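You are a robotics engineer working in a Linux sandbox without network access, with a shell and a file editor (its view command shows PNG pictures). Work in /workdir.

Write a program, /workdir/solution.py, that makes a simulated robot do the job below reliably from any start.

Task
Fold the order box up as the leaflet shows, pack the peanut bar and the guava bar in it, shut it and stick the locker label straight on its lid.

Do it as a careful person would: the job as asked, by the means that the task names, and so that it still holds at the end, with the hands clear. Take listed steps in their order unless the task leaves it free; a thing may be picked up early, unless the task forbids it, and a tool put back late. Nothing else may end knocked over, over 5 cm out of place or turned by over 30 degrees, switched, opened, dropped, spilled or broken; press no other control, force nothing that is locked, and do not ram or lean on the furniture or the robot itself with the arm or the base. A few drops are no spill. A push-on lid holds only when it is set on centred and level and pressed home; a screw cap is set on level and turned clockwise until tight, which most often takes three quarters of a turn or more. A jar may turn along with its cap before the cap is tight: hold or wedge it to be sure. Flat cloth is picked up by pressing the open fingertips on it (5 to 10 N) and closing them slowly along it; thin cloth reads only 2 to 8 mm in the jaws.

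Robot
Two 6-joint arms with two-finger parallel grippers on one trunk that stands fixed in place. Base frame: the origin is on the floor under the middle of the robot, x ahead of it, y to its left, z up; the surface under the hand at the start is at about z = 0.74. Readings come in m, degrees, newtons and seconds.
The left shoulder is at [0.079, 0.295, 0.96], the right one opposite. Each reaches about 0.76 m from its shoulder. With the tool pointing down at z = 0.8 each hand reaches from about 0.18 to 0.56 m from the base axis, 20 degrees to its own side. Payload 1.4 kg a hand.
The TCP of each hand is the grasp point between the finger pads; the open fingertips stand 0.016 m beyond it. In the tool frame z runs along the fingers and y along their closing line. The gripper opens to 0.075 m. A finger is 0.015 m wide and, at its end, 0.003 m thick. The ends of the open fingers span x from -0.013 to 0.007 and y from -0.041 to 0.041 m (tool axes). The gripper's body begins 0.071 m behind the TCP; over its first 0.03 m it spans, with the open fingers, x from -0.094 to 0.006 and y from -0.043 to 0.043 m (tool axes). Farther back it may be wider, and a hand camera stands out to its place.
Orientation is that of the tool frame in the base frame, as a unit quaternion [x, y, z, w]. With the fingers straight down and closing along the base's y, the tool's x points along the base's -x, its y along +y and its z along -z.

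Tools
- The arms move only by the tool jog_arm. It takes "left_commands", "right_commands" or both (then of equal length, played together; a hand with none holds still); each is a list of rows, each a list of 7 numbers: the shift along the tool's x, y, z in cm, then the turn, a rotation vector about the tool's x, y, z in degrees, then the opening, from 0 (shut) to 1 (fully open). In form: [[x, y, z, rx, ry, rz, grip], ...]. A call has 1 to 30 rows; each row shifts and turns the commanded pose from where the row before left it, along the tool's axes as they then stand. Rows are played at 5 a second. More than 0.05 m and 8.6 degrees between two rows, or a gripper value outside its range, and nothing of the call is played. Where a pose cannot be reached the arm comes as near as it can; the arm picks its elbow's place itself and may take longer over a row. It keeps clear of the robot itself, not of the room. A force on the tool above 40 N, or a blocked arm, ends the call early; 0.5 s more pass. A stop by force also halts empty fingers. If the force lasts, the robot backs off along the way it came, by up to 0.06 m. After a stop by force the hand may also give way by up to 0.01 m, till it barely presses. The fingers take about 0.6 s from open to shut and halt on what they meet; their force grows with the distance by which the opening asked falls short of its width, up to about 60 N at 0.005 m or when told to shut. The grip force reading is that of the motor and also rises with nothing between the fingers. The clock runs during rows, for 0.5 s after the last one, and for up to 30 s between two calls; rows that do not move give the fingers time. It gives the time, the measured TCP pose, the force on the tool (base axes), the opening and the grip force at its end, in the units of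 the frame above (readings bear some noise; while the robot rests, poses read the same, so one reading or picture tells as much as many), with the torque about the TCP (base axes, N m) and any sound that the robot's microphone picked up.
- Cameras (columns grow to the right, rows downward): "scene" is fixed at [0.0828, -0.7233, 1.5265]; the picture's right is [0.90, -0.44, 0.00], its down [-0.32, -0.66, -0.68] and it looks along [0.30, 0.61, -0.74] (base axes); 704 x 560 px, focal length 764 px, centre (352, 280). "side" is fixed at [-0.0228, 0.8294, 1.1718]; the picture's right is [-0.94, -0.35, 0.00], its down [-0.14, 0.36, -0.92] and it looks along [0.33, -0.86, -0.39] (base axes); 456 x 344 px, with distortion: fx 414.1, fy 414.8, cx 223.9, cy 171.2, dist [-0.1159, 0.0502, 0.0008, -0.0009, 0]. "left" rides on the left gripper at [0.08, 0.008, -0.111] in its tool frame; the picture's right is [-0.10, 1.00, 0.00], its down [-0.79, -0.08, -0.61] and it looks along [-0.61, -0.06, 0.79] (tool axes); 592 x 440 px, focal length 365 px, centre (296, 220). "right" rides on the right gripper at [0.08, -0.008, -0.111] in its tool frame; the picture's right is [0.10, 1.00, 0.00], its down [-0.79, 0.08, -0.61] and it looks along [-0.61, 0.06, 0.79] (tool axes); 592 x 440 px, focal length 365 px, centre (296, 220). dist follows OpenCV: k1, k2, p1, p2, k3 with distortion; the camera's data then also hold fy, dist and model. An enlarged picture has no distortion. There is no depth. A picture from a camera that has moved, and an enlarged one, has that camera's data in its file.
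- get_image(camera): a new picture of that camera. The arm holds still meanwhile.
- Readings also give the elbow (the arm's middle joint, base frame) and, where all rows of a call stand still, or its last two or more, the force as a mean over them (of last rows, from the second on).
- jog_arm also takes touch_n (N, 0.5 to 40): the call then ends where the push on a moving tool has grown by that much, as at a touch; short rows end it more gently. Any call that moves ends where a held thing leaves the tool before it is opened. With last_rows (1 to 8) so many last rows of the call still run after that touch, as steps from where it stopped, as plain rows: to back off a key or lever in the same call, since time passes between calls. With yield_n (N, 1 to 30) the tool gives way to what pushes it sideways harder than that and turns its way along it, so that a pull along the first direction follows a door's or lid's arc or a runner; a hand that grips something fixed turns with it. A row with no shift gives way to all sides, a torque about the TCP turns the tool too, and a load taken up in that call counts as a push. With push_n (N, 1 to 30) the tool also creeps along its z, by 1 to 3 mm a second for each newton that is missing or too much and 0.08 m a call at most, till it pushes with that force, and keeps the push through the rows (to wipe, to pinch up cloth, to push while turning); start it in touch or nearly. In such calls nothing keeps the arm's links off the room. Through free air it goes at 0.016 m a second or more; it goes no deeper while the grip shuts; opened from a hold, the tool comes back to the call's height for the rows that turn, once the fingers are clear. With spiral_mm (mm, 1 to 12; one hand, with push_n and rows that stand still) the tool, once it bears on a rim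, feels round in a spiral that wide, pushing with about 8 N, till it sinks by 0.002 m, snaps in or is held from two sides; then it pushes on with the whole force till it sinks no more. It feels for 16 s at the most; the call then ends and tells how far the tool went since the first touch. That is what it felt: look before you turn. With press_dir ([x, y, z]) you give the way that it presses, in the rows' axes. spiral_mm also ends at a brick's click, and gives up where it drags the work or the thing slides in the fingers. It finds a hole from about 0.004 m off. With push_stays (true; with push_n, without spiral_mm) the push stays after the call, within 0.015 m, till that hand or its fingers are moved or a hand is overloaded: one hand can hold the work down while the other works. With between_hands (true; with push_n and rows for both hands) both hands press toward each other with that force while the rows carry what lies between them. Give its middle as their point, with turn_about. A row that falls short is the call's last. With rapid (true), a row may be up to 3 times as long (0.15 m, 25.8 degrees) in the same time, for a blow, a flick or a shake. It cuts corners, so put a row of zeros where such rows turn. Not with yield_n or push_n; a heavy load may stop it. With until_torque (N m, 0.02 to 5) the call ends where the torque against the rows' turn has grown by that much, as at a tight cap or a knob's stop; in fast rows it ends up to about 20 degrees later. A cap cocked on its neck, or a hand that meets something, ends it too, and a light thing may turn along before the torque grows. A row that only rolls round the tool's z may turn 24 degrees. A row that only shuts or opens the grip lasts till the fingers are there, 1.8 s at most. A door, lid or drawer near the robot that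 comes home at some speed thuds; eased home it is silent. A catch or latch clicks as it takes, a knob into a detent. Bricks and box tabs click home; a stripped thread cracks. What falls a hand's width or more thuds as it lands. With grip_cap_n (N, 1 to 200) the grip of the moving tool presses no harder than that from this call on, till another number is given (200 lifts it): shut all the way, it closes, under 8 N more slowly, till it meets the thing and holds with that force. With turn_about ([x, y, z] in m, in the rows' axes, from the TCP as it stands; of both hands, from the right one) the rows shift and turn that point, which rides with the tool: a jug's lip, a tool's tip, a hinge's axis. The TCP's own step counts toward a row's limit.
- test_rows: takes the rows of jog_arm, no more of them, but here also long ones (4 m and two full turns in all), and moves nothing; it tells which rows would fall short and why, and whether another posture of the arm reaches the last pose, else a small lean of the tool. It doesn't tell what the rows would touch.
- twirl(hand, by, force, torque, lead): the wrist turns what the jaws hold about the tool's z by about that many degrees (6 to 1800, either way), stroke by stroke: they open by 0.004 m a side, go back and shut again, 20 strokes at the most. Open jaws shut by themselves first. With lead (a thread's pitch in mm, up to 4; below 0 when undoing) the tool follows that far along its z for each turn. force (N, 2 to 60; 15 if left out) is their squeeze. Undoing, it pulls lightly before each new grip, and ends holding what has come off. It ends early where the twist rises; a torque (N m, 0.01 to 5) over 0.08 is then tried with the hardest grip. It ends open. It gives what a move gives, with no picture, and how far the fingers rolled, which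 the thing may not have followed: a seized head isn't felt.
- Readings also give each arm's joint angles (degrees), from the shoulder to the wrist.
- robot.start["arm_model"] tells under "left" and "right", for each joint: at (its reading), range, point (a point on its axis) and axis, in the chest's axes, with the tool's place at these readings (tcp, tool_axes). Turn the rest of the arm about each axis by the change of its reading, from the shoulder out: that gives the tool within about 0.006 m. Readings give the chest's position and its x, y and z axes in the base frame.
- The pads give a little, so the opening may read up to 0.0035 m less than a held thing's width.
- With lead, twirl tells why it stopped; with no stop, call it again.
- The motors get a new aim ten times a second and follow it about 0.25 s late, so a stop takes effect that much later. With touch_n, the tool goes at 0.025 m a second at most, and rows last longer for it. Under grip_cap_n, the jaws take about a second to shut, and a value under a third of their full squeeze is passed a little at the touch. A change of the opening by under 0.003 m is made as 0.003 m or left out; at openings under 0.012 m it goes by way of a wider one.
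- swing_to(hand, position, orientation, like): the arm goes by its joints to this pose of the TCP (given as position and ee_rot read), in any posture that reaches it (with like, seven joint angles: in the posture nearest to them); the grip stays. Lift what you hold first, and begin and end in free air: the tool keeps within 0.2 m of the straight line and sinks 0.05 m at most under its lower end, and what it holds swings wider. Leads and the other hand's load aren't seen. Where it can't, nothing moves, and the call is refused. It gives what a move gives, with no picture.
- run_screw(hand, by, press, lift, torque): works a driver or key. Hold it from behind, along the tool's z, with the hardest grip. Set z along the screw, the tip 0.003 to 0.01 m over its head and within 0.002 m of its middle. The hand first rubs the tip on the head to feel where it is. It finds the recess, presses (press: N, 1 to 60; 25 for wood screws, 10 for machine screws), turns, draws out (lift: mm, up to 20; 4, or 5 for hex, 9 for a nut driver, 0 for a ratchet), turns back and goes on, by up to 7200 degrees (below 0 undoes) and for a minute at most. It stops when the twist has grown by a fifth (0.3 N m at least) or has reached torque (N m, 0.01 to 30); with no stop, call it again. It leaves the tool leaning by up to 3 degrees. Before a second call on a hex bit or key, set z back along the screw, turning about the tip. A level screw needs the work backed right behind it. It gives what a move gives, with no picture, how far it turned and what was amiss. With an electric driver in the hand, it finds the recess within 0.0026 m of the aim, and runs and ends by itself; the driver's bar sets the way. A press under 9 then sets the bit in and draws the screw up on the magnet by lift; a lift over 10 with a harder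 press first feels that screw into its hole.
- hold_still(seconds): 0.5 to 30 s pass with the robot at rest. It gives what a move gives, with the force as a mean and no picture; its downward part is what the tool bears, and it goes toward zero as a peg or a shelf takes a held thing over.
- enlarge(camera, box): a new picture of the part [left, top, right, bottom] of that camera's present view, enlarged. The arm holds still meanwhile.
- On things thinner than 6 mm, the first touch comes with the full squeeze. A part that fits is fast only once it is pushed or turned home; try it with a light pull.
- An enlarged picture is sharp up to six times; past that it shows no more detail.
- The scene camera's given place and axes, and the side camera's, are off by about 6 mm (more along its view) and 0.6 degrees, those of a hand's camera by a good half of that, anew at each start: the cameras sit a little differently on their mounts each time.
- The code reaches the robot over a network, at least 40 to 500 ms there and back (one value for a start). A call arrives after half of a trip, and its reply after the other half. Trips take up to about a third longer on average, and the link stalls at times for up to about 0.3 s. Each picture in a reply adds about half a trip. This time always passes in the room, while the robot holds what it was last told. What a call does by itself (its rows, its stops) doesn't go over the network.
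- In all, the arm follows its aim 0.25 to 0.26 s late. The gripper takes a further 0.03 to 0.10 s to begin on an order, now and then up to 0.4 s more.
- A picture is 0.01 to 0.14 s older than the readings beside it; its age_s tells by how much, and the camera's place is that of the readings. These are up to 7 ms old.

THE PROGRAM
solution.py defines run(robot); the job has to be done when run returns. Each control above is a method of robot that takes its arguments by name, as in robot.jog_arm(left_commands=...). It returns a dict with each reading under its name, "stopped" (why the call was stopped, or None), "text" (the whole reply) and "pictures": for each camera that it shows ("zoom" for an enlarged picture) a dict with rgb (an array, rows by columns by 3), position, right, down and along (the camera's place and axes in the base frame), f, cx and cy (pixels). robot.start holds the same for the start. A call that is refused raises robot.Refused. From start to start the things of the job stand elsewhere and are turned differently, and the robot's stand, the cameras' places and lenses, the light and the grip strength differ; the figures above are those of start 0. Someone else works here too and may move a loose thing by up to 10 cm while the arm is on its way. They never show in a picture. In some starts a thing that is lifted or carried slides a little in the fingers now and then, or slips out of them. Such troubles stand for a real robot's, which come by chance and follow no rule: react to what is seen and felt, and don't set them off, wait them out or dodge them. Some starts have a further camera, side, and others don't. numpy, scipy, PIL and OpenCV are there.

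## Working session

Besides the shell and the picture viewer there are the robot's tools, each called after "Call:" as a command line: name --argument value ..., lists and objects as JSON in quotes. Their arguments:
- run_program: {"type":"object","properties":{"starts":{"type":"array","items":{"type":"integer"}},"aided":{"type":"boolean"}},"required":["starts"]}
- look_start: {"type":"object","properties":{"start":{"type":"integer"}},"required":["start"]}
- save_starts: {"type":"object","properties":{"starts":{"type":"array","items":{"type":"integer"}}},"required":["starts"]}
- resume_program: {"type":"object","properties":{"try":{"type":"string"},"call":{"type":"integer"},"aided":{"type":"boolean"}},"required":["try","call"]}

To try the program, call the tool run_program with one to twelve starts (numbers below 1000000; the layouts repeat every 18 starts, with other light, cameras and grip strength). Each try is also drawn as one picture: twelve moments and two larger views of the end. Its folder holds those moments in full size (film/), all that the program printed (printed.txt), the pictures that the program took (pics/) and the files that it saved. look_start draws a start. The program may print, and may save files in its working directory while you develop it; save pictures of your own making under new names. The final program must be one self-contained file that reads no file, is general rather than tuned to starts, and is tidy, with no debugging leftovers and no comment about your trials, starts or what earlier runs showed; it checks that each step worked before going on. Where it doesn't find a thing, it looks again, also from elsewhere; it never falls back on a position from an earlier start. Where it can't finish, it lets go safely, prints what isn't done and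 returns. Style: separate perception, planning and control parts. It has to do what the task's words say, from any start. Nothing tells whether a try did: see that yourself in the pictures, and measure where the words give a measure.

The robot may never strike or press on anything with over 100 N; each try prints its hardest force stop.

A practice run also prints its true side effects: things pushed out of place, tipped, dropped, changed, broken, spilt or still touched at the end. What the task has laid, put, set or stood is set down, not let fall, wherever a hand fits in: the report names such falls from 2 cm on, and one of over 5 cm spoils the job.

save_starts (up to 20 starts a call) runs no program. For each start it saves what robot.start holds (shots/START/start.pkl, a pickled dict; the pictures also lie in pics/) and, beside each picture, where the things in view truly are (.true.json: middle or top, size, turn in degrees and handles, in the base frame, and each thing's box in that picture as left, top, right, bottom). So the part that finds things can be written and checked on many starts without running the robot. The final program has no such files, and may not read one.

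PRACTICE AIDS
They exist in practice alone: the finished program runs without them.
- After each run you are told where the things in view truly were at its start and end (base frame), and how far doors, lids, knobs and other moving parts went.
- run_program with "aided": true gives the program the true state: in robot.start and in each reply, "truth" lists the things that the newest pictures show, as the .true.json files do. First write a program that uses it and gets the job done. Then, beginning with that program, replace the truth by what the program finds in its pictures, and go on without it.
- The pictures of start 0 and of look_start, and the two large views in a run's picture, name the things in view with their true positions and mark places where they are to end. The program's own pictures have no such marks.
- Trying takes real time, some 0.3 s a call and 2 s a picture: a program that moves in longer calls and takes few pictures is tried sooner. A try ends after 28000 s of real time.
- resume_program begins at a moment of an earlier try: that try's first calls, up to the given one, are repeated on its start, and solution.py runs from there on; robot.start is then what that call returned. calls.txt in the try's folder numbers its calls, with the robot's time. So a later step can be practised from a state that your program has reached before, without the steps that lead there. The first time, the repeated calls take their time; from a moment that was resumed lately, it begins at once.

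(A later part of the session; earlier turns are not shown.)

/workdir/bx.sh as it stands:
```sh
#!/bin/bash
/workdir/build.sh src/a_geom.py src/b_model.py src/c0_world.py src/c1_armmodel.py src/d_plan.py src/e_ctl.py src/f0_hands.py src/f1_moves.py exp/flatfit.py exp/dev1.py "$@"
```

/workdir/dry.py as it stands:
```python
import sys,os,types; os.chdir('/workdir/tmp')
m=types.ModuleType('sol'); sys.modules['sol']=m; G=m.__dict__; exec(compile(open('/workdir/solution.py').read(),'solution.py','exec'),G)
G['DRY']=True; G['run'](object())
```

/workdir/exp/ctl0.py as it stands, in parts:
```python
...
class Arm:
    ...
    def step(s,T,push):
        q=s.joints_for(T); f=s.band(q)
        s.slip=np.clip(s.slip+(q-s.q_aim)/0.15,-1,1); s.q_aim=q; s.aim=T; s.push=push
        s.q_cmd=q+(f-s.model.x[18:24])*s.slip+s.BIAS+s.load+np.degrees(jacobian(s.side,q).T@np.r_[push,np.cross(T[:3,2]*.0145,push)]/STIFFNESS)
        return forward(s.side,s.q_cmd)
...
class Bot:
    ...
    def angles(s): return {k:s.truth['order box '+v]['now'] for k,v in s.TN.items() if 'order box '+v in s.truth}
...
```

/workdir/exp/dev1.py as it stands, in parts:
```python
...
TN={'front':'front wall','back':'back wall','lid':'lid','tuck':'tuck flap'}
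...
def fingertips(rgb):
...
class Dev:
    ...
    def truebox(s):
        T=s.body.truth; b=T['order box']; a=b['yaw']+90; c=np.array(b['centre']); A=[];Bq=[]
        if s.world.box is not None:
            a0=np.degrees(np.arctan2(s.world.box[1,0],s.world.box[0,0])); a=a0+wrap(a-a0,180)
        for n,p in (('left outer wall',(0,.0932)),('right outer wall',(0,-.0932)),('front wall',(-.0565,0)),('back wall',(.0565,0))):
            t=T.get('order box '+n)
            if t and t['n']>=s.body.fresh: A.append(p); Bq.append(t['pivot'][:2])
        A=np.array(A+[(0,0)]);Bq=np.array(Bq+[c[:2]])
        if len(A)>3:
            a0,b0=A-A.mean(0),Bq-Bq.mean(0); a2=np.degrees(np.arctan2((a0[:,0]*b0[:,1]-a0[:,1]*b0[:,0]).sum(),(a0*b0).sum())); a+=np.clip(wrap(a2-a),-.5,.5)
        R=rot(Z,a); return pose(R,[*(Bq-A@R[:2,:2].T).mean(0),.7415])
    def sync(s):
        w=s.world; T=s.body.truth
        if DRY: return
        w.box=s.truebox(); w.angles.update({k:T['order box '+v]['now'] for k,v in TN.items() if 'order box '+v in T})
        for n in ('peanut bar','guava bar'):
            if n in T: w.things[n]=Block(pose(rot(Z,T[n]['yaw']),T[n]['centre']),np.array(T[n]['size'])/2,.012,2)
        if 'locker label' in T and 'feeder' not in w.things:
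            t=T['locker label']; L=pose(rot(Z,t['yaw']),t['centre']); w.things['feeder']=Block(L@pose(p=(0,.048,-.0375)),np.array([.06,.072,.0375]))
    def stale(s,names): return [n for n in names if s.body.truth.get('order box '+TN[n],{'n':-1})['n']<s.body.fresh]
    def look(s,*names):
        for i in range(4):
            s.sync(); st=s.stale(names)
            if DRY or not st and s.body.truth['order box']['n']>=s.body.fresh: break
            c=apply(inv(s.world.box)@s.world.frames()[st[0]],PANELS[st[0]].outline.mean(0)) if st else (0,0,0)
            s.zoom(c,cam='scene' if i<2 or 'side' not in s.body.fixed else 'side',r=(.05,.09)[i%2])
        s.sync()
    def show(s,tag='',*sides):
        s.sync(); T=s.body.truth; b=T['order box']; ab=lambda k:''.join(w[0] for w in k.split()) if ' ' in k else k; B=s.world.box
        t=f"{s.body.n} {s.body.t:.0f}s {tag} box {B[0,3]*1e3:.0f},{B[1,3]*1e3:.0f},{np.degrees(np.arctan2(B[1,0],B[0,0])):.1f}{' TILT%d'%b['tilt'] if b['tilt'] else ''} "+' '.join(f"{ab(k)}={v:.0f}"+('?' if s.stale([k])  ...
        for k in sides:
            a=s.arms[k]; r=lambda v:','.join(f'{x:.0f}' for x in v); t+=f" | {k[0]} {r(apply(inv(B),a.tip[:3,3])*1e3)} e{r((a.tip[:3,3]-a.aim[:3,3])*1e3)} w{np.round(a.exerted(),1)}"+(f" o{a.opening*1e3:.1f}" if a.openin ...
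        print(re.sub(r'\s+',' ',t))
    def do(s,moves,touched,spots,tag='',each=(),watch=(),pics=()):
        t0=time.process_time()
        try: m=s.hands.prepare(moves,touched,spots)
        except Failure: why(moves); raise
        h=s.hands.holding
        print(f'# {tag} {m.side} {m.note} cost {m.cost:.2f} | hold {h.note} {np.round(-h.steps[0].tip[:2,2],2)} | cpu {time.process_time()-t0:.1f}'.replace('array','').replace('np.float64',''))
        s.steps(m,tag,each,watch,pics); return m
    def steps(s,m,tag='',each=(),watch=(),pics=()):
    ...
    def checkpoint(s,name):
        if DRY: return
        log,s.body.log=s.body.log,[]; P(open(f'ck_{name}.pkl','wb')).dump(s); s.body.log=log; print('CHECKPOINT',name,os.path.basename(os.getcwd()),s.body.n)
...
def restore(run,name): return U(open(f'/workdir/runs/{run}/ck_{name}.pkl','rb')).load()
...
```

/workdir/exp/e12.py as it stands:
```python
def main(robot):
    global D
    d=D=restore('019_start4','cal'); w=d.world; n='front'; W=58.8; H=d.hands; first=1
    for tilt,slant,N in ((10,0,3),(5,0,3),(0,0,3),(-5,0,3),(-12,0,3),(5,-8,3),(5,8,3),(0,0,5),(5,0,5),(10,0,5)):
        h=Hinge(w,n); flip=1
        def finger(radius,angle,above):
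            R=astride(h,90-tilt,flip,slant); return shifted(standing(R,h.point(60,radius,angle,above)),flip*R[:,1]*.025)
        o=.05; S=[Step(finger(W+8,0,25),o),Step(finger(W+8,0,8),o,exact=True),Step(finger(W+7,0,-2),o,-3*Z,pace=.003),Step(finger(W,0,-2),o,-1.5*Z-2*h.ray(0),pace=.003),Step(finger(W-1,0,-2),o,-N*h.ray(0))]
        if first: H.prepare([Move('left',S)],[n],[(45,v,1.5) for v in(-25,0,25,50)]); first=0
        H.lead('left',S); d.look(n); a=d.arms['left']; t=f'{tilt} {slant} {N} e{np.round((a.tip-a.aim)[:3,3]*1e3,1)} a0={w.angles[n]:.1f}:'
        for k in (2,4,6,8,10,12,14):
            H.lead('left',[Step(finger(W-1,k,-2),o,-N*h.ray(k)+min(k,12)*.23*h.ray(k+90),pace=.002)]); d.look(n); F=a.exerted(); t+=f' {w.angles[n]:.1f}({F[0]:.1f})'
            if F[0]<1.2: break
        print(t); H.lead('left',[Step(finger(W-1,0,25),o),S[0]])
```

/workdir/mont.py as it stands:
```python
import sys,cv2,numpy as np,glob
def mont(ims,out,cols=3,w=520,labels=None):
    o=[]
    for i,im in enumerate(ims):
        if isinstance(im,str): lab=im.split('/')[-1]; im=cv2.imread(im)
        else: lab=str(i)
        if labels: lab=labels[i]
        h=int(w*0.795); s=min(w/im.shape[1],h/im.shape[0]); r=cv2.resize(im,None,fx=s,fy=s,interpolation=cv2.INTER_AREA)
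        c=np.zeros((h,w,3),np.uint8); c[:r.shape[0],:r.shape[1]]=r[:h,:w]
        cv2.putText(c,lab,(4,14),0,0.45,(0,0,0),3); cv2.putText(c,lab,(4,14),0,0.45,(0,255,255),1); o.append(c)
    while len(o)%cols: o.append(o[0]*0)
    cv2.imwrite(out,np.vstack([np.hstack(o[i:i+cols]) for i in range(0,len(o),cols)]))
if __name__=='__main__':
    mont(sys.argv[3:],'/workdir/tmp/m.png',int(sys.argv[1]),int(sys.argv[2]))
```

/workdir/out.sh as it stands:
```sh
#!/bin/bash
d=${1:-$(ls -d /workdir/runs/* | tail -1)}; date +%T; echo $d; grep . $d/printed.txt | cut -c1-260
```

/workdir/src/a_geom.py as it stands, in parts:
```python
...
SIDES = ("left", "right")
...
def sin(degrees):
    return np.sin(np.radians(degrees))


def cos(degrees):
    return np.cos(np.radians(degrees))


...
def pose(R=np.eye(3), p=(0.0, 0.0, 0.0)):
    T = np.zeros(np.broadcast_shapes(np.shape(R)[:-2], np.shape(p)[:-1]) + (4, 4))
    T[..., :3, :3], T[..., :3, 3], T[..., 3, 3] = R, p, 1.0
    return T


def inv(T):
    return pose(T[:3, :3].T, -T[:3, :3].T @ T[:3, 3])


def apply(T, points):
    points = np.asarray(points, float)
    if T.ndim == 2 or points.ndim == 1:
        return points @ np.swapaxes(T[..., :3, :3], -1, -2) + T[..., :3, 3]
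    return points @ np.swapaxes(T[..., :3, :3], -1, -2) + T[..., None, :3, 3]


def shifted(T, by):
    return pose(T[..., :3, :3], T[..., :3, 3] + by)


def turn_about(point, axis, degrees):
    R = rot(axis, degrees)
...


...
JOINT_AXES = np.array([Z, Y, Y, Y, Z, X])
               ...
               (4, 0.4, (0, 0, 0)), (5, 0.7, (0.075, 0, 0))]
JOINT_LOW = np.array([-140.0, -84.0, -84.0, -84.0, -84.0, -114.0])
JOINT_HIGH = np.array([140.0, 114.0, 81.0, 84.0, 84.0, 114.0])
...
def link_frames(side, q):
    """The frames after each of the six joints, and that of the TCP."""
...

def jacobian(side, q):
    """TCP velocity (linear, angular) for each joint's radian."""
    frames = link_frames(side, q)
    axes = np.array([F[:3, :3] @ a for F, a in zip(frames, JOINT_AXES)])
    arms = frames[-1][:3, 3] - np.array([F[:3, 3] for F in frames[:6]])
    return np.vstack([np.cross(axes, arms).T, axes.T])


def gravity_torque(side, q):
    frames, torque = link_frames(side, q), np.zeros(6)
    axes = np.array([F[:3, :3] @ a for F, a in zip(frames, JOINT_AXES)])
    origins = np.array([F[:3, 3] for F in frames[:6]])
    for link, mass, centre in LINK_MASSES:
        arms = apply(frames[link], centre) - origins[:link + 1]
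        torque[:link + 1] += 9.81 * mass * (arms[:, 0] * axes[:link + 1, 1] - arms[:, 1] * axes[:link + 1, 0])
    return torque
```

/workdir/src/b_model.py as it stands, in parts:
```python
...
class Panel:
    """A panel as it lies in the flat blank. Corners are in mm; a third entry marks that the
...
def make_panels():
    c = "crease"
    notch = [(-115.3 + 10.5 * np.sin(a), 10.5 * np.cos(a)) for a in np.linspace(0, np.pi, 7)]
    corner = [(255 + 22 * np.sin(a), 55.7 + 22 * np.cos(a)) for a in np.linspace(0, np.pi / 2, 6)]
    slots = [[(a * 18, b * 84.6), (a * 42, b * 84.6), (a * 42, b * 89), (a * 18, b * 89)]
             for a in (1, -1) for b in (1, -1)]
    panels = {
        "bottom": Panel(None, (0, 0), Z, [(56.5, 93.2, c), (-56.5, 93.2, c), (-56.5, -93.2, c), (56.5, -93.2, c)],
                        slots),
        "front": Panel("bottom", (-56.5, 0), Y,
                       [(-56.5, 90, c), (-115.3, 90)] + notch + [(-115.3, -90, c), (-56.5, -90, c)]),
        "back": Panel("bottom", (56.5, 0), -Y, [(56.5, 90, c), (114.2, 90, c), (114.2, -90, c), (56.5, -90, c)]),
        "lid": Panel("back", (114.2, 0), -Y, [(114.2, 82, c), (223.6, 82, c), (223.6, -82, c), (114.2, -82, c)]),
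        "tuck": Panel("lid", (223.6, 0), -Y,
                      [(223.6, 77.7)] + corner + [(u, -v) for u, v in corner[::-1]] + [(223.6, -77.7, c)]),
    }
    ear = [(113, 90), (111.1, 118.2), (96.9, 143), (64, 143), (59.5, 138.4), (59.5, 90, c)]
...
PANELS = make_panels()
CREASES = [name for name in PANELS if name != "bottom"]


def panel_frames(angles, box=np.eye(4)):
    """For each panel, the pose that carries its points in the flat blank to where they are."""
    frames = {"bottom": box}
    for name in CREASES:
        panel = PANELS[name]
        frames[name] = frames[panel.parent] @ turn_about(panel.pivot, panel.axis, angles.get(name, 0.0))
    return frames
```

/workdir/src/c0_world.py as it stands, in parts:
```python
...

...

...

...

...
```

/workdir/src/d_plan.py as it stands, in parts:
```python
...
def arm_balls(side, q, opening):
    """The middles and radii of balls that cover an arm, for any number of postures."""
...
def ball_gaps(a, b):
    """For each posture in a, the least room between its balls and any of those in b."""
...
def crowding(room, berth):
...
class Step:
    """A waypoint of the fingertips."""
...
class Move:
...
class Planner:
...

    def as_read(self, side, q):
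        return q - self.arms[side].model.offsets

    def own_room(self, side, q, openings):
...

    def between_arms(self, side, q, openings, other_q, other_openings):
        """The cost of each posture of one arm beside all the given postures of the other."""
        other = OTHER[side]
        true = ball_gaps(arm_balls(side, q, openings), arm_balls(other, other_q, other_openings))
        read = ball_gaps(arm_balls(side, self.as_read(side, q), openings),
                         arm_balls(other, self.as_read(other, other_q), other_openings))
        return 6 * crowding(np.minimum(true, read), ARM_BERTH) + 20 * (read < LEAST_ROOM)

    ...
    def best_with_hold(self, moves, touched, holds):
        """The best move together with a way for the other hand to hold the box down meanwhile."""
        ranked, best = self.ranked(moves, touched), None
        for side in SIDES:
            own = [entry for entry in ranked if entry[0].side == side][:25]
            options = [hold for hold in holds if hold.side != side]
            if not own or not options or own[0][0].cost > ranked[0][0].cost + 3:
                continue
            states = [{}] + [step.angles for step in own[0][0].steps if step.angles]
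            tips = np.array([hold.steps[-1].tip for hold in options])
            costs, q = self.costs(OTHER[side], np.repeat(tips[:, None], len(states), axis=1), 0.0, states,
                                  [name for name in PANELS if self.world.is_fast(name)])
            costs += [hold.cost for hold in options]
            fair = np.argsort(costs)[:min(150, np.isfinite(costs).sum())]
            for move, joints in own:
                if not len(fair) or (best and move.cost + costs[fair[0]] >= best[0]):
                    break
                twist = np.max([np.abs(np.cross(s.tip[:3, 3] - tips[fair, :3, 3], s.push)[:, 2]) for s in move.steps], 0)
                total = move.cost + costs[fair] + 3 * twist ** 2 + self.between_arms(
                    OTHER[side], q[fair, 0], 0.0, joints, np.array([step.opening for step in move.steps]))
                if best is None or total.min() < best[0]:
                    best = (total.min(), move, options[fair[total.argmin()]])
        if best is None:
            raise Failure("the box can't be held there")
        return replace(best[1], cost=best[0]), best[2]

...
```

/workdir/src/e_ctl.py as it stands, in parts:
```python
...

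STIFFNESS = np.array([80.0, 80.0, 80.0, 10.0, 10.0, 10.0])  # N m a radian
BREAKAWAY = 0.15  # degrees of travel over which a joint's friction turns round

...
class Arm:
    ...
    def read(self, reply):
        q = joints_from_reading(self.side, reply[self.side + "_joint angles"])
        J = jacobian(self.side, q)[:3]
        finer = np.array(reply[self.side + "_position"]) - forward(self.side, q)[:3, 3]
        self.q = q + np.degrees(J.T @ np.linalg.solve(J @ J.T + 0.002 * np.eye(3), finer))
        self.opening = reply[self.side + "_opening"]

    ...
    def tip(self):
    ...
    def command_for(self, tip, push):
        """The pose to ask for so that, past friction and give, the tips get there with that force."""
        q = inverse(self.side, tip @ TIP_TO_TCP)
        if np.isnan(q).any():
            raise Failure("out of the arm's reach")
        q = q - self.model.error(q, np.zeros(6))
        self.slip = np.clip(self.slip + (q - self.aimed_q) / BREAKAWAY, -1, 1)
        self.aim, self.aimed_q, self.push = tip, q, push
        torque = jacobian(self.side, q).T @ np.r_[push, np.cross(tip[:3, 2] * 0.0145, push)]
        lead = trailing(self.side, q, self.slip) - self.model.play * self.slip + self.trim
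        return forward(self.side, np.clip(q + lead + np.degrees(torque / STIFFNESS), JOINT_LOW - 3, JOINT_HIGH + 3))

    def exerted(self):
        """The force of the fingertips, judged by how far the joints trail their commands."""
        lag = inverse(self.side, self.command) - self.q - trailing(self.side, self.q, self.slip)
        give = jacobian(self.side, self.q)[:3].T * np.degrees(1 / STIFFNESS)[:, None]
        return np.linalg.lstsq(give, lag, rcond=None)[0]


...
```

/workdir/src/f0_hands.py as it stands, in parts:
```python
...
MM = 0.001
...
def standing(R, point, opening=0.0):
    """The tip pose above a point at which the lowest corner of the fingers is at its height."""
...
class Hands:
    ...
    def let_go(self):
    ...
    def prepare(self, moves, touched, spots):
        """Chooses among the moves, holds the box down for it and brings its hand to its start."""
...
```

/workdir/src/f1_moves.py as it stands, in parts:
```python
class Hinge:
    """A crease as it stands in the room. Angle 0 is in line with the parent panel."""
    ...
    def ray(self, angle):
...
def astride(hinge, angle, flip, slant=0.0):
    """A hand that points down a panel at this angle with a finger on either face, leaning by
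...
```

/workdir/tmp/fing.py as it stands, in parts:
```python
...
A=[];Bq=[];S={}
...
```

Call:
resume_program --try "019_start4" --call 37 --aided true

```text
start 4: the program ran to its end; ended at 102 s after 19 calls; force stops 0; side effects: ob box is still touched; picture: runs/025_start4/film.png
truly, at the start (base frame, m): order box middle [0.365, 0.065, 0.741], turned -96.0 degrees; peanut bar middle [0.58, 0.353, 0.748], turned 123.0 degrees; order box inside top [0.369, 0.064, 0.743], turned -96.0 degrees; guava bar middle [0.319, 0.309, 0.748], turned 105.0 degrees; locker label middle [0.524, -0.265, 0.815], turned -123.0 degrees; order box right front ear middle [0.269, -0.04, 0.741], turned to -0.0 degrees (shut 90.0, open 0.0); order box right outer wall middle [0.352, -0.057, 0.741], turned to -0.0 degrees (shut 90.0, open 0.0); order box right wall top middle [0.348, -0.089, 0.741], turned to 0.0 degrees (shut 90.0, open 0.0); order box right inner wall middle [0.345, -0.121, 0.741], turned to 0.0 degrees (shut 90.0, open 0.0); order box front wall middle [0.281, 0.074, 0.741], turned to 0.0 degrees (shut 90.0, open 0.0); order box left front ear middle [0.294, 0.188, 0.741], turned to -0.0 degrees (shut 90.0, open 0.0); order box left inner wall middle [0.386, 0.25, 0.741], turned to 0.0 degrees (shut 90.0, open 0.0); order box left wall top middle [0.382, 0.219, 0.741], turned to 0.0 degrees (shut 90.0, open 0.0); order box left outer wall middle [0.379, 0.186, 0.741], turned to -0.0 degrees (shut 90.0, open 0.0); order box right back ear middle [0.436, -0.059, 0.741], turned to 0.0 degrees (shut 90.0, open 0.0); order box back wall middle [0.45, 0.055, 0.741], turned to -0.0 degrees (shut 90.0, open 0.0)
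truly, at the end (base frame, m): order box middle [0.365, 0.065, 0.742], turned -96.0 degrees; peanut bar middle [0.58, 0.353, 0.748], turned 123.0 degrees; order box inside top [0.369, 0.064, 0.743], turned -96.0 degrees; guava bar middle [0.319, 0.309, 0.748], turned 105.0 degrees; locker label middle [0.524, -0.265, 0.815], turned -123.0 degrees; order box left front ear middle [0.294, 0.188, 0.742], turned to 0.0 degrees (shut 90.0, open 0.0); order box back wall middle [0.451, 0.056, 0.742], turned to 0.0 degrees (shut 90.0, open 0.0); order box front wall middle [0.281, 0.074, 0.742], turned to -0.0 degrees (shut 90.0, open 0.0); order box left back ear middle [0.462, 0.17, 0.742], turned to 0.0 degrees (shut 90.0, open 0.0); order box left outer wall middle [0.379, 0.187, 0.742], turned to 0.0 degrees (shut 90.0, open 0.0); order box left wall top middle [0.382, 0.219, 0.742], turned to -0.0 degrees (shut 90.0, open 0.0); order box lid middle [0.534, 0.046, 0.742], turned to -0.0 degrees (shut 90.0, open 0.0); order box left lid wing middle [0.546, 0.149, 0.742], turned to 0.0 degrees (shut 90.0, open 0.0); order box left inner wall middle [0.386, 0.25, 0.742], turned to -0.0 degrees (shut 90.0, open 0.0); order box right back ear middle [0.437, -0.058, 0.742], turned to 0.0 degrees (shut 90.0, open 0.0); order box right outer wall middle [0.352, -0.057, 0.742], turned to 0.0 degrees (shut 90.0, open 0.0)
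truly, parts that move: order box right front ear turns from 90 (shut) to 0 (open) degrees: -0 at the start, -0 to -0 on the way, -0 at the end; order box right outer wall turns from 90 (shut) to 0 (open) degrees: -0 at the start, -0 to -0 on the way, 0 at the end; order box right wall top turns from 90 (shut) to 0 (open) degrees: 0 at the start, 0 to 0 on the way, 0 at the end; order box right inner wall turns from 90 (shut) to 0 (open) degrees: 0 at the start, 0 to 0 on the way, 0 at the end; order box front wall turns from 90 (shut) to 0 (open) degrees: 0 at the start, 0 to 3.5 on the way, -0 at the end; order box left front ear turns from 90 (shut) to 0 (open) degrees: -0 at the start, -0 to -0 on the way, 0 at the end; order box left inner wall turns from 90 (shut) to 0 (open) degrees: 0 at the start, 0 to 0 on the way, -0 at the end; order box left wall top turns from 90 (shut) to 0 (open) degrees: 0 at the start, 0 to 0 on the way, -0 at the end
```

```bash
cd /workdir && ./out.sh
```

```text
06:12:14
/workdir/runs/025_start4
10 0 3 e[-0.4  0.8  1. ] a0=-0.0: 0.2(3.3) 1.8(3.1) 3.5(3.1) 0.7(3.1) 0.7(2.3) 0.7(1.8) 0.7(1.4)
  >> 54 left hand out of reach, approached as far as the arm can: row 8 (row 8: the arm would meet the other arm; short by 0.007 m and 1.0 degrees)
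EXC Failure('a move ended early: out of reach') [('main', 1074), ('lead', 788), ('follow', 655), ('_play', 676)]
```

```bash
cd /workdir && python3 - <<'E'
import cv2,glob
from mont import mont
f=sorted(glob.glob('runs/025_start4/film/*')); print(f[-3:])
im=cv2.imread('runs/025_start4/film.png'); print(im.shape); cv2.imwrite('tmp/m.png',im[-int(im.shape[0]*.42):])
E
```

```text
['runs/025_start4/film/09_101s.png', 'runs/025_start4/film/10_101s.png', 'runs/025_start4/film/11_102s.png']
(1000, 1280, 3)
```

View /workdir/tmp/m.png

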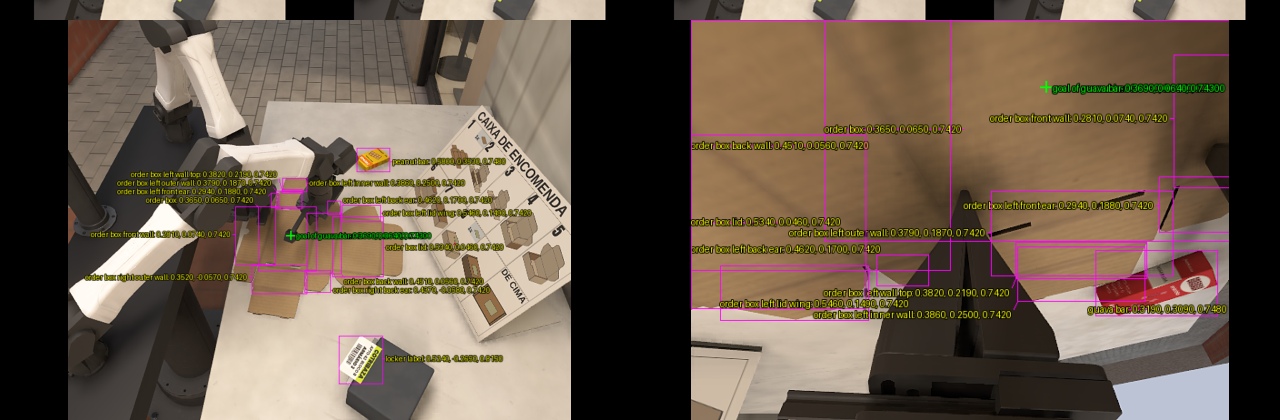

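```bash
cd /workdir && python3 - <<'E'
s=open('src/a_geom.py').read()
i=s.index('def jacobian'); j=s.index('def gravity_torque')
s=s[:i]+'''def jacobian(side, q, beyond=0.0):
    """How a point this far beyond the TCP moves with each joint's radian."""
    frames = link_frames(side, q)
    point = apply(frames[-1], beyond * Z)
    return np.stack([np.cross(F[..., :3, :3] @ a, point - F[..., :3, 3]) for F, a in zip(frames, JOINT_AXES)], -1)


def give(side, q):
    """The degrees by which each joint gives for a newton at the fingertips."""
    return np.degrees(jacobian(side, q, 0.0145) / JOINT_STIFFNESS)


'''+s[j:]
s=s.replace("JOINT_LOW =","JOINT_STIFFNESS = np.array([80.0, 80.0, 80.0, 10.0, 10.0, 10.0])  # N m a radian\nJOINT_LOW =",1)
open('src/a_geom.py','w').write(s)
s=open('src/e_ctl.py').read()
s=s.replace("STIFFNESS = np.array([80.0, 80.0, 80.0, 10.0, 10.0, 10.0])  # N m a radian\n","")
s=s.replace("J = jacobian(self.side, q)[:3]","J = jacobian(self.side, q)")
s=s.replace("        torque = jacobian(self.side, q).T @ np.r_[push, np.cross(tip[:3, 2] * 0.0145, push)]\n","").replace("np.degrees(torque / STIFFNESS)","push @ give(self.side, q)")
s=s.replace('''        give = jacobian(self.side, self.q)[:3].T * np.degrees(1 / STIFFNESS)[:, None]
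        return np.linalg.lstsq(give, lag, rcond=None)[0]''','''        return np.linalg.lstsq(give(self.side, self.q).T, lag, rcond=None)[0]''')
open('src/e_ctl.py','w').write(s)
s=open('src/d_plan.py').read()
s=s.replace('''    def as_read(self, side, q):
        return q - self.arms[side].model.offsets
''','''    def as_read(self, side, q, pushes=None):
        """The joint angles that the robot reads in true postures, or that it is asked for to push there."""
        lead = 0.0 if pushes is None else np.einsum("...i,...ij", pushes, give(side, q))
        return q - self.arms[side].model.offsets + lead
''')
s=s.replace('''other_q, other_openings):
        """The cost''','''other_q, other_openings, pushes=None, other_pushes=None):
        """The cost''')
s=s.replace('''        return 6 * crowding(np.minimum(true, read)''','''        if pushes is not None:
            read = np.minimum(read, ball_gaps(arm_balls(side, self.as_read(side, q, pushes), openings),
                                              arm_balls(other, self.as_read(other, other_q, other_pushes), other_openings)))
        return 6 * crowding(np.minimum(true, read)''')
s=s.replace("joints, np.array([step.opening for step in move.steps]))\n                if best","joints, np.array([step.opening for step in move.steps]),\n                    options[0].steps[-1].push, np.array([step.push for step in move.steps]))\n                if best")
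open('src/d_plan.py','w').write(s)
E
sed -i 's/h.point(60,/h.point(35,/; s/if first: H.prepare(\[Move(.left.,S)\],\[n\],\[(45,v,1.5) for v in(-25,0,25,50)\]); first=0/if first: m=H.prepare([Move("left",S+[replace(S[-1],push=S[-1].push*2.5)])],[n],[(45,v,1.5) for v in(-60,-45)]); first=0; print(m.cost,H.holding.note)/' exp/e12.py; ./bx.sh exp/e12.py; python3 dry.py | head -2
```

```text
1.2400000000000007 (45, -45, 1.5)
10 0 3 e[-0.8 -0.9  0.4] a0=0.0: 0.0(2.9) 0.0(3.0) 0.0(3.0) 0.0(3.1) 0.0(3.3) 0.0(3.4) 0.0(3.5)
```

Call:
resume_program --try "019_start4" --call 37 --aided true

```text
start 4: the program ran to its end; ended at 141 s after 47 calls; force stops 0; side effects: ob box is still touched; ob box front is still touched; picture: runs/026_start4/film.png
truly, at the start (base frame, m): order box middle [0.365, 0.065, 0.741], turned -96.0 degrees; peanut bar middle [0.58, 0.353, 0.748], turned 123.0 degrees; order box inside top [0.369, 0.064, 0.743], turned -96.0 degrees; guava bar middle [0.319, 0.309, 0.748], turned 105.0 degrees; locker label middle [0.524, -0.265, 0.815], turned -123.0 degrees; order box right front ear middle [0.269, -0.04, 0.741], turned to -0.0 degrees (shut 90.0, open 0.0); order box right outer wall middle [0.352, -0.057, 0.741], turned to -0.0 degrees (shut 90.0, open 0.0); order box right wall top middle [0.348, -0.089, 0.741], turned to 0.0 degrees (shut 90.0, open 0.0); order box right inner wall middle [0.345, -0.121, 0.741], turned to 0.0 degrees (shut 90.0, open 0.0); order box front wall middle [0.281, 0.074, 0.741], turned to 0.0 degrees (shut 90.0, open 0.0); order box left front ear middle [0.294, 0.188, 0.741], turned to -0.0 degrees (shut 90.0, open 0.0); order box left inner wall middle [0.386, 0.25, 0.741],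 turned to 0.0 degrees (shut 90.0, open 0.0); order box left wall top middle [0.382, 0.219, 0.741], turned to 0.0 degrees (shut 90.0, open 0.0); order box left outer wall middle [0.379, 0.186, 0.741], turned to -0.0 degrees (shut 90.0, open 0.0); order box right back ear middle [0.436, -0.059, 0.741], turned to 0.0 degrees (shut 90.0, open 0.0); order box back wall middle [0.45, 0.055, 0.741], turned to -0.0 degrees (shut 90.0, open 0.0)
truly, at the end (base frame, m): order box middle [0.365, 0.065, 0.741], turned -96.0 degrees; peanut bar middle [0.58, 0.353, 0.748], turned 123.0 degrees; order box inside top [0.369, 0.065, 0.743], turned -96.0 degrees; guava bar middle [0.319, 0.309, 0.748], turned 105.0 degrees; locker label middle [0.524, -0.265, 0.815], turned -123.0 degrees; order box front wall middle [0.281, 0.075, 0.741], turned to -0.0 degrees (shut 90.0, open 0.0); order box back wall middle [0.451, 0.056, 0.742], turned to 0.0 degrees (shut 90.0, open 0.0); order box right back ear middle [0.436, -0.058, 0.742], turned to 0.0 degrees (shut 90.0, open 0.0); order box left front ear middle [0.294, 0.189, 0.742], turned to 0.0 degrees (shut 90.0, open 0.0); order box right outer wall middle [0.352, -0.057, 0.742], turned to 0.0 degrees (shut 90.0, open 0.0); order box right wall top middle [0.348, -0.089, 0.742], turned to -0.0 degrees (shut 90.0, open 0.0); order box left outer wall middle [0.379, 0.187, 0.741], turned to 0.0 degrees (shut 90.0, open 0.0); order box right lid wing middle [0.523, -0.056, 0.742], turned to 0.0 degrees (shut 90.0, open 0.0); order box right inner wall middle [0.345, -0.12, 0.742], turned to -0.0 degrees (shut 90.0, open 0.0); order box lid middle [0.534, 0.047, 0.742], turned to -0.0 degrees (shut 90.0, open 0.0); order box right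 front ear middle [0.269, -0.04, 0.742], turned to 0.0 degrees (shut 90.0, open 0.0)
truly, parts that move: order box right front ear turns from 90 (shut) to 0 (open) degrees: -0 at the start, -0 to -0 on the way, 0 at the end; order box right outer wall turns from 90 (shut) to 0 (open) degrees: -0 at the start, -0 to -0 on the way, 0 at the end; order box right wall top turns from 90 (shut) to 0 (open) degrees: 0 at the start, 0 to 0 on the way, -0 at the end; order box right inner wall turns from 90 (shut) to 0 (open) degrees: 0 at the start, 0 to 0 on the way, -0 at the end; order box front wall turns from 90 (shut) to 0 (open) degrees: 0 at the start, 0 to 4.4 on the way, -0 at the end; order box left front ear turns from 90 (shut) to 0 (open) degrees: -0 at the start, -0 to -0 on the way, 0 at the end; order box left inner wall turns from 90 (shut) to 0 (open) degrees: 0 at the start, 0 to 0 on the way, 0 at the end; order box left wall top turns from 90 (shut) to 0 (open) degrees: 0 at the start, 0 to 0 on the way, 0 at the end
```

```bash
cd /workdir && ./out.sh
```

```text
06:14:50
/workdir/runs/026_start4
1.2400000000000007 (45, -45, 1.5)
10 0 3 e[-0.4  1.1  1.7] a0=-0.0: 0.0(3.1) 1.5(3.1) 1.2(2.7) 1.2(2.1) 1.2(2.1) 1.2(1.9) 1.2(1.4)
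5 0 3 e[-0.9 -1.4  1.2] a0=0.0: 0.8(3.6) 2.1(3.5) 4.4(3.8) 0.6(2.8) 0.6(2.2) 0.6(2.0) 0.6(1.7)
0 0 3 e[-2.   1.3  4.8] a0=-0.0: -0.0(2.3) -0.0(1.9) -0.0(1.9) -0.0(1.7) -0.0(1.6) -0.0(1.6) -0.0(1.6)
-5 0 3 e[-7.2  0.6  8.5] a0=-0.0: -0.0(2.4) -0.0(1.6) -0.0(1.5) -0.0(1.2) -0.0(1.2)
  >> 82 left hand out of reach, approached as far as the arm can: row 8 (row 8: the arm would meet the other arm; short by 0.008 m and 1.0 degrees)
EXC Failure('a move ended early: out of reach') [('main', 1082), ('lead', 796), ('follow', 663), ('_play', 684)]
```

```bash
cd /workdir && cat > exp/e12.py <<'E'
def main(robot):
    global D
    d=D=restore('019_start4','cal'); w=d.world; n='front'; W=58.8; H=d.hands; first=1; a=d.arms['left']
    for tilt,slant,N in ((4,0,6),(4,0,10),(10,0,10),(20,0,10),(30,0,10)):
        h=Hinge(w,n); flip=1; o=.075
        def finger(radius,angle,above):
            R=astride(h,90-tilt,flip,slant); return shifted(standing(R,h.point(50,radius,angle,above)),flip*R[:,1]*o/2)
        S=[Step(finger(W+8,0,25),o),Step(finger(W+8,0,8),o,exact=True),Step(finger(W+7,0,-2),o,-3*Z,pace=.003),Step(finger(W,0,-2),o,-2.5*Z-2*h.ray(0),pace=.003),Step(finger(W-1,0,-2),o,-2*Z-N*h.ray(0))]
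        if first: m=H.prepare([Move("left",S+[replace(S[-1],push=S[-1].push*2)])],[n],[(45,v,1.5) for v in(-60,-45)]); first=0; print(m.cost,H.holding.note)
        H.lead('left',S); d.look(n)
        def st(): p=apply(inv(w.box),apply(a.tip,[0,-flip*a.opening/2,0]))*1e3; F=a.exerted(); return f' {w.angles[n]:.1f}[{p[0]:.1f},{p[2]:.1f}]({F[0]:.1f},{F[2]:.1f})'
        t=f'{tilt} {slant} {N} o={a.opening:.4f}'+st()
        for k in (3,6,9,12,15,18,22):
            H.lead('left',[Step(finger(W-1,k,-2),o,-N*h.ray(k)+min(k,12)*.23*h.ray(k+90),pace=.002)]); d.look(n); F=a.exerted(); t+=st()
            if F[0]<N/2: break
        print(t); H.lead('left',[Step(finger(W-1,0,25),o),S[0]]); d.look(n); print('rest',w.angles[n])
E
./bx.sh exp/e12.py; python3 dry.py | head -2
```

```text
4.058800000000002 (45, -45, 1.5)
4 0 6 o=0.0750 0.0[-114.9,-1.4](6.0,-2.5) 0.0[-115.7,0.4](6.0,0.9) 0.0[-115.6,3.5](6.0,1.3) 0.0[-115.3,6.5](6.2,1.6) 0.0[-114.8,9.5](6.4,2.0) 0.0[-114.2,12.4](6.4,1.6) 0.0[-113.5,15.4](6.5,1.3) 0.0[-112.2,19.2](6.5,0.8)
```

Call:
resume_program --try "019_start4" --call 37 --aided true

```text
start 4: the program ran to its end; ended at 141 s after 40 calls; force stops 1, the hardest at 40 N; side effects: ob box is still touched; picture: runs/027_start4/film.png
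truly, at the start (base frame, m): order box middle [0.365, 0.065, 0.741], turned -96.0 degrees; peanut bar middle [0.58, 0.353, 0.748], turned 123.0 degrees; order box inside top [0.369, 0.064, 0.743], turned -96.0 degrees; guava bar middle [0.319, 0.309, 0.748], turned 105.0 degrees; locker label middle [0.524, -0.265, 0.815], turned -123.0 degrees; order box right front ear middle [0.269, -0.04, 0.741], turned to -0.0 degrees (shut 90.0, open 0.0); order box right outer wall middle [0.352, -0.057, 0.741], turned to -0.0 degrees (shut 90.0, open 0.0); order box right wall top middle [0.348, -0.089, 0.741], turned to 0.0 degrees (shut 90.0, open 0.0); order box right inner wall middle [0.345, -0.121, 0.741], turned to 0.0 degrees (shut 90.0, open 0.0); order box front wall middle [0.281, 0.074, 0.741], turned to 0.0 degrees (shut 90.0, open 0.0); order box left front ear middle [0.294, 0.188, 0.741], turned to -0.0 degrees (shut 90.0, open 0.0); order box left inner wall middle [0.386, 0.25, 0.741], turned to 0.0 degrees (shut 90.0, open 0.0); order box left wall top middle [0.382, 0.219, 0.741], turned to 0.0 degrees (shut 90.0, open 0.0); order box left outer wall middle [0.379, 0.186, 0.741], turned to -0.0 degrees (shut 90.0, open 0.0); order box right back ear middle [0.436, -0.059, 0.741], turned to 0.0 degrees (shut 90.0, open 0.0); order box back wall middle [0.45, 0.055, 0.741], turned to -0.0 degrees (shut 90.0, open 0.0)
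truly, at the end (base frame, m): order box middle [0.383, 0.071, 0.741], turned -106.0 degrees; peanut bar middle [0.58, 0.353, 0.748], turned 123.0 degrees; order box inside top [0.386, 0.07, 0.743], turned -106.0 degrees; guava bar middle [0.319, 0.309, 0.748], turned 105.0 degrees; locker label middle [0.524, -0.265, 0.815], turned -123.0 degrees; order box front wall middle [0.301, 0.095, 0.742], turned to 0.0 degrees (shut 90.0, open 0.0); order box back wall middle [0.465, 0.047, 0.742], turned to 0.0 degrees (shut 90.0, open 0.0); order box left front ear middle [0.334, 0.205, 0.742], turned to 1.3 degrees (shut 90.0, open 0.0); order box right back ear middle [0.432, -0.063, 0.742], turned to 0.0 degrees (shut 90.0, open 0.0); order box right outer wall middle [0.349, -0.047, 0.742], turned to 0.0 degrees (shut 90.0, open 0.0); order box right wall top middle [0.34, -0.078, 0.742], turned to -0.0 degrees (shut 90.0, open 0.0); order box left outer wall middle [0.417, 0.189, 0.742], turned to 0.1 degrees (shut 90.0, open 0.0); order box left wall top middle [0.426, 0.22, 0.742], turned to -0.0 degrees (shut 90.0, open 0.0); order box right lid wing middle [0.518, -0.075, 0.742], turned to 0.0 degrees (shut 90.0, open 0.0); order box right inner wall middle [0.331, -0.108, 0.742], turned to -0.0 degrees (shut 90.0, open 0.0); order box lid middle [0.545, 0.024, 0.742], turned to -0.0 degrees (shut 90.0, open 0.0)
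truly, parts that move: order box right front ear turns from 90 (shut) to 0 (open) degrees: -0 at the start, -0 to -0 on the way, 0 at the end; order box right outer wall turns from 90 (shut) to 0 (open) degrees: -0 at the start, -0 to 0.1 on the way, 0 at the end; order box right wall top turns from 90 (shut) to 0 (open) degrees: 0 at the start, 0 to 0 on the way, -0 at the end; order box right inner wall turns from 90 (shut) to 0 (open) degrees: 0 at the start, 0 to 0 on the way, -0 at the end; order box front wall turns from 90 (shut) to 0 (open) degrees: 0 at the start, 0 to 9.9 on the way, 0 at the end; order box left front ear turns from 90 (shut) to 0 (open) degrees: -0 at the start, -0 to 1.3 on the way, 1.3 at the end; order box left inner wall turns from 90 (shut) to 0 (open) degrees: 0 at the start, 0 to 0 on the way, 0 at the end; order box left wall top turns from 90 (shut) to 0 (open) degrees: 0 at the start, 0 to 0 on the way, -0 at the end
```

```bash
cd /workdir && ./out.sh
```

```text
06:17:03
/workdir/runs/027_start4
4.058800000000002 (45, -45, 1.5)
4 0 6 o=0.0750 -0.0[-113.8,-0.6](6.1,-3.0) 0.9[-113.7,0.6](5.6,1.0) 4.3[-113.1,4.2](5.6,1.0) 6.8[-113.4,6.8](5.4,2.0) 7.6[-113.1,8.6](5.1,3.3) 0.1[-67.9,23.4](1.6,-2.3)
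rest 0.1
4 0 10 o=0.0750 0.1[-112.6,-0.5](9.8,-2.8) 1.0[-112.1,0.9](8.4,1.1) 3.1[-112.1,3.2](8.1,2.0) 5.0[-111.7,5.3](7.7,3.4) 8.0[-111.2,8.6](7.7,3.4) 9.2[-111.4,10.5](7.4,3.8) 7.6[-111.0,12.7](7.0,4.0) 0.0[-40.2,37.2](1.8,-2.6)
rest 0.0
10 0 10 o=0.0750 0.0[-111.8,0.4](9.8,-3.1) 1.6[-111.8,2.6](8.3,0.8) 4.0[-111.5,5.0](7.8,1.8) 7.2[-111.3,8.6](7.8,1.9) 8.5[-111.3,10.0](7.1,3.7) 9.9[-110.8,12.3](6.6,3.9) -0.0[-41.3,43.6](3.8,-4.6)
rest -0.0
20 0 10 o=0.0750 0.0[-111.7,1.7](10.7,-3.8) 0.4[-55.8,31.2](7.1,-4.4) 0.4[-46.3,37.3](3.4,-1.7)
rest 0.4
  >> 75 stopped in row 13 (right hand): the force on the tool passed its limit at 40 N (the readings are from after the stop); the commanded pose is now the measured one
EXC Failure('a move ended early: stopped in row 13 (right hand): the force on the tool passed its limit at 40 N (the readings are from after the stop); the commanded pose is now the measured one') [('main', 1082), ('lead', 796), ('follow', 663), ('_play', 684)
```

```bash
cd /workdir
python3 - <<'E'
s=open('src/b_model.py').read()
s=s.replace('''"bottom": Panel(None, (0, 0), Z, [(56.5, 93.2, c), (-56.5, 93.2, c), (-56.5, -93.2, c), (56.5, -93.2, c)],
                        slots),''','''"bottom": Panel("table", (56.5, 0), Y,
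                        [(56.5, 93.2, c), (-56.5, 93.2, c), (-56.5, -93.2, c), (56.5, -93.2, c)], slots),''')
s=s.replace('CREASES = [name for name in PANELS if name != "bottom"]\n','')
i=s.index('def panel_frames')
s=s[:i]+'''def panel_frames(angles, box=np.eye(4)):
    """For each panel, the pose that carries its points in the flat blank to where they are.
    The bottom's angle is that by which it is tipped up about its rear edge."""
    frames = {}
    for name, panel in PANELS.items():
        frames[name] = frames.get(panel.parent, box) @ turn_about(panel.pivot, panel.axis, angles.get(name, 0.0))
    return frames
'''
open('src/b_model.py','w').write(s)
s=open('src/c0_world.py').read().replace('CREASES','PANELS'); open('src/c0_world.py','w').write(s)
s=open('exp/dev1.py').read()
s=s.replace("c=np.array(b['centre']); A=[];Bq=[]","c=np.array(b['centre']); A=[];Bq=[]; s.tip=np.degrees(np.arcsin(np.clip((c[2]-.7415)/.0565,0,1))) if b['tilt']>6 else 0.; f=lambda u:.0565+(u-.0565)*cos(s.tip)")
s=s.replace("A=np.array(A+[(0,0)]);Bq","A=np.array(A+[(0,0.)]);A[:,0]=f(A[:,0]);Bq").replace("w.box=s.truebox();","w.box=s.truebox(); w.angles['bottom']=s.tip;").replace("if s.body.truth.get('order box '+TN[n],","if n in TN and s.body.truth.get('order box '+TN[n],")
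open('exp/dev1.py','w').write(s)
E
cat > src/f1_moves.py <<'E'
class Hinge:
    """A crease as it stands in the room. Angle 0 is in line with the parent panel."""

    def __init__(self, world, name, **moved):
        panel = PANELS[name]
        frame = world.frames(**moved).get(panel.parent, world.box)
        self.name, self.pivot = name, apply(frame, panel.pivot)
        self.axis, self.outward, self.up = (frame[:3, :3] @ d for d in (panel.axis, panel.outward, Z))
        self.moment = world.crease_strength * np.ptp(panel.outline @ panel.axis)

    def ray(self, angle):
        return cos(angle) * self.outward + sin(angle) * self.up

    def point(self, along, radius, angle, above=0.0):
        return self.pivot + (along * self.axis + radius * self.ray(angle) + above * self.ray(angle + 90)) * MM

    def resistance(self, angle, radius):
        """The force with which the crease is bent on, at this angle and radius."""
        return self.moment / (radius * MM) * self.ray(angle + 90)

    def state(self, angle):
        """The creases with this one at the angle; under a tipped bottom the back wall stays flat."""
        return {self.name: angle, **({"back": angle} if self.name == "bottom" else {})}


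def astride(hinge, angle, flip, slant=0.0):
    """A hand that points down a panel at this angle with a finger on either face, leaning by
    the slant along the crease. Flip tells which finger is on the upper face."""
    y, z = flip * hinge.ray(angle + 90), -cos(slant) * hinge.ray(angle) - sin(slant) * hinge.axis
    return np.column_stack([np.cross(y, z), y, z])


def drawn_back(tip, by):
    return tip @ pose(p=(0.0, 0.0, -by))


@dataclass
class OuterFinger:
    """An open hand over a panel's free edge that works it with the pad of its outer finger.
    The tilt is the hand's lean away from the crease; lengths are in mm."""
    hinge: Hinge
    width: float
    along: float
    flip: int
    slant: float = 0.0

    def step(self, point, tilt, opening, **more):
        R = astride(self.hinge, 90 - tilt, self.flip, self.slant)
        return Step(shifted(standing(R, point), self.flip * R[:, 1] * opening * MM / 2), opening * MM, **more)

    def bite(self, angle, press=7.0):
        """The fingertip comes down beside the flat panel, bears against its cut edge and
        carries that up until the crease has given; it then lets the panel down again."""
        hinge = self.hinge

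        def at(beyond, lifted=0.0, above=-2.0, **more):
            return self.step(hinge.point(self.along, self.width + beyond, lifted, above), 7, 55, **more)

        def carrying(lifted, effort, force=press):
            push = effort * hinge.resistance(lifted, self.width) - force * hinge.ray(lifted)
            return at(-1, lifted, push=push, angles=hinge.state(lifted), pace=0.007)

        return [at(9, above=30), at(9, above=8, exact=True), at(8, push=-3 * Z, pace=0.003),
                at(0, push=-2.5 * Z - 2 * hinge.outward, pace=0.003), at(-1, push=-2 * Z - press * hinge.outward),
                carrying(3, 1), carrying(12, 2), carrying((12 + angle) / 2, 1), carrying(angle, 1),
                carrying(angle / 2, 0.3, press / 2), carrying(angle / 3, 0, 1), at(10, angle / 3)]

    def under(self, angle, tilt, overlap, opening, effort=1.0, press=0.0, clear=0.0, **more):
        """The finger behind the panel at this angle, reaching past its edge by the overlap."""
        hinge, radius = self.hinge, self.width
        if angle < 90 - tilt:
            point = hinge.point(self.along, radius, angle, -1.5) - overlap * MM * hinge.ray(90 - tilt)
        else:
            radius -= overlap
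            point = hinge.point(self.along, radius, angle, -1.5)
        push = effort * hinge.resistance(angle, radius) - press * hinge.ray(angle)
        return self.step(point + clear * MM * hinge.outward, tilt, opening, push=push, angles=hinge.state(angle), **more)


def carried(world, name, grip, states, pace=0.008):
    """The steps of a hand that pinches a panel while the creases go through these states."""
    held = inv(world.frames(**grip.angles)[name]) @ grip.tip
    return [Step(world.frames(**state)[name] @ held, 0.0, angles=state, pace=pace) for state in states]


def first_folds(world):
    """Ways to break both wall creases while the back wall is held down: the bottom is tipped up
    by the front wall's edge, then the front wall is pinched and bent as the bottom goes down."""
    hinge, moves = Hinge(world, "bottom"), []
    for side, along, flip in product(SIDES, (-70, -50, -30, 30, 50, 70), (1, -1)):
        finger = OuterFinger(hinge, 171.8, along, flip)
        steps = finger.bite(34)
        steps += [finger.under(7, 10, 18, 55, 0, clear=10), finger.under(7, 10, 18, 55, 0, 3),
                  finger.under(20, 14, 18, 55, 0.5, 3), finger.under(35, 22, 20, 50, 1, 2),
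                  finger.under(55, 35, 26, 30), finger.under(55, 35, 26, 3), finger.under(55, 35, 26, 0)]
        states = [{"bottom": tipped, "back": tipped, "front": bent}
                  for tipped, bent in ((55, 0), (50, 15), (35, 45), (15, 75), (20, 55), (22, 38))]
        steps += carried(world, "front", steps[-2], states)
        steps += [replace(steps[-1], opening=0.04), Step(drawn_back(steps[-1].tip, 0.045), 0.04, angles=states[-1])]
        moves.append(Move(side, steps, 0.0, (along, flip)))
    return moves
E
cat > exp/e12.py <<'E'
def main(robot):
    global D
    d=D=restore('019_start4','cal'); w=d.world; H=d.hands
    d.do(first_folds(w),['front','bottom'],[(100,v,1.5) for v in range(-75,76,25)],'S1',each=(4,6,8,11,13,15,16,18,20,21,22,24),watch=['front','back'],pics=(18,22))
    H.let_go(); d.look('front','back'); d.show('free'); d.checkpoint('S1')
E
./bx.sh exp/e12.py; python3 dry.py
```

```text
# S1 left (-30, 1) cost 0.49 | hold (100, -75, 1.5) [ 0.24 -0.24] | cpu 3.3
57 65s free box 365,65,-6.2 front=38 back=22? bottom=22
```

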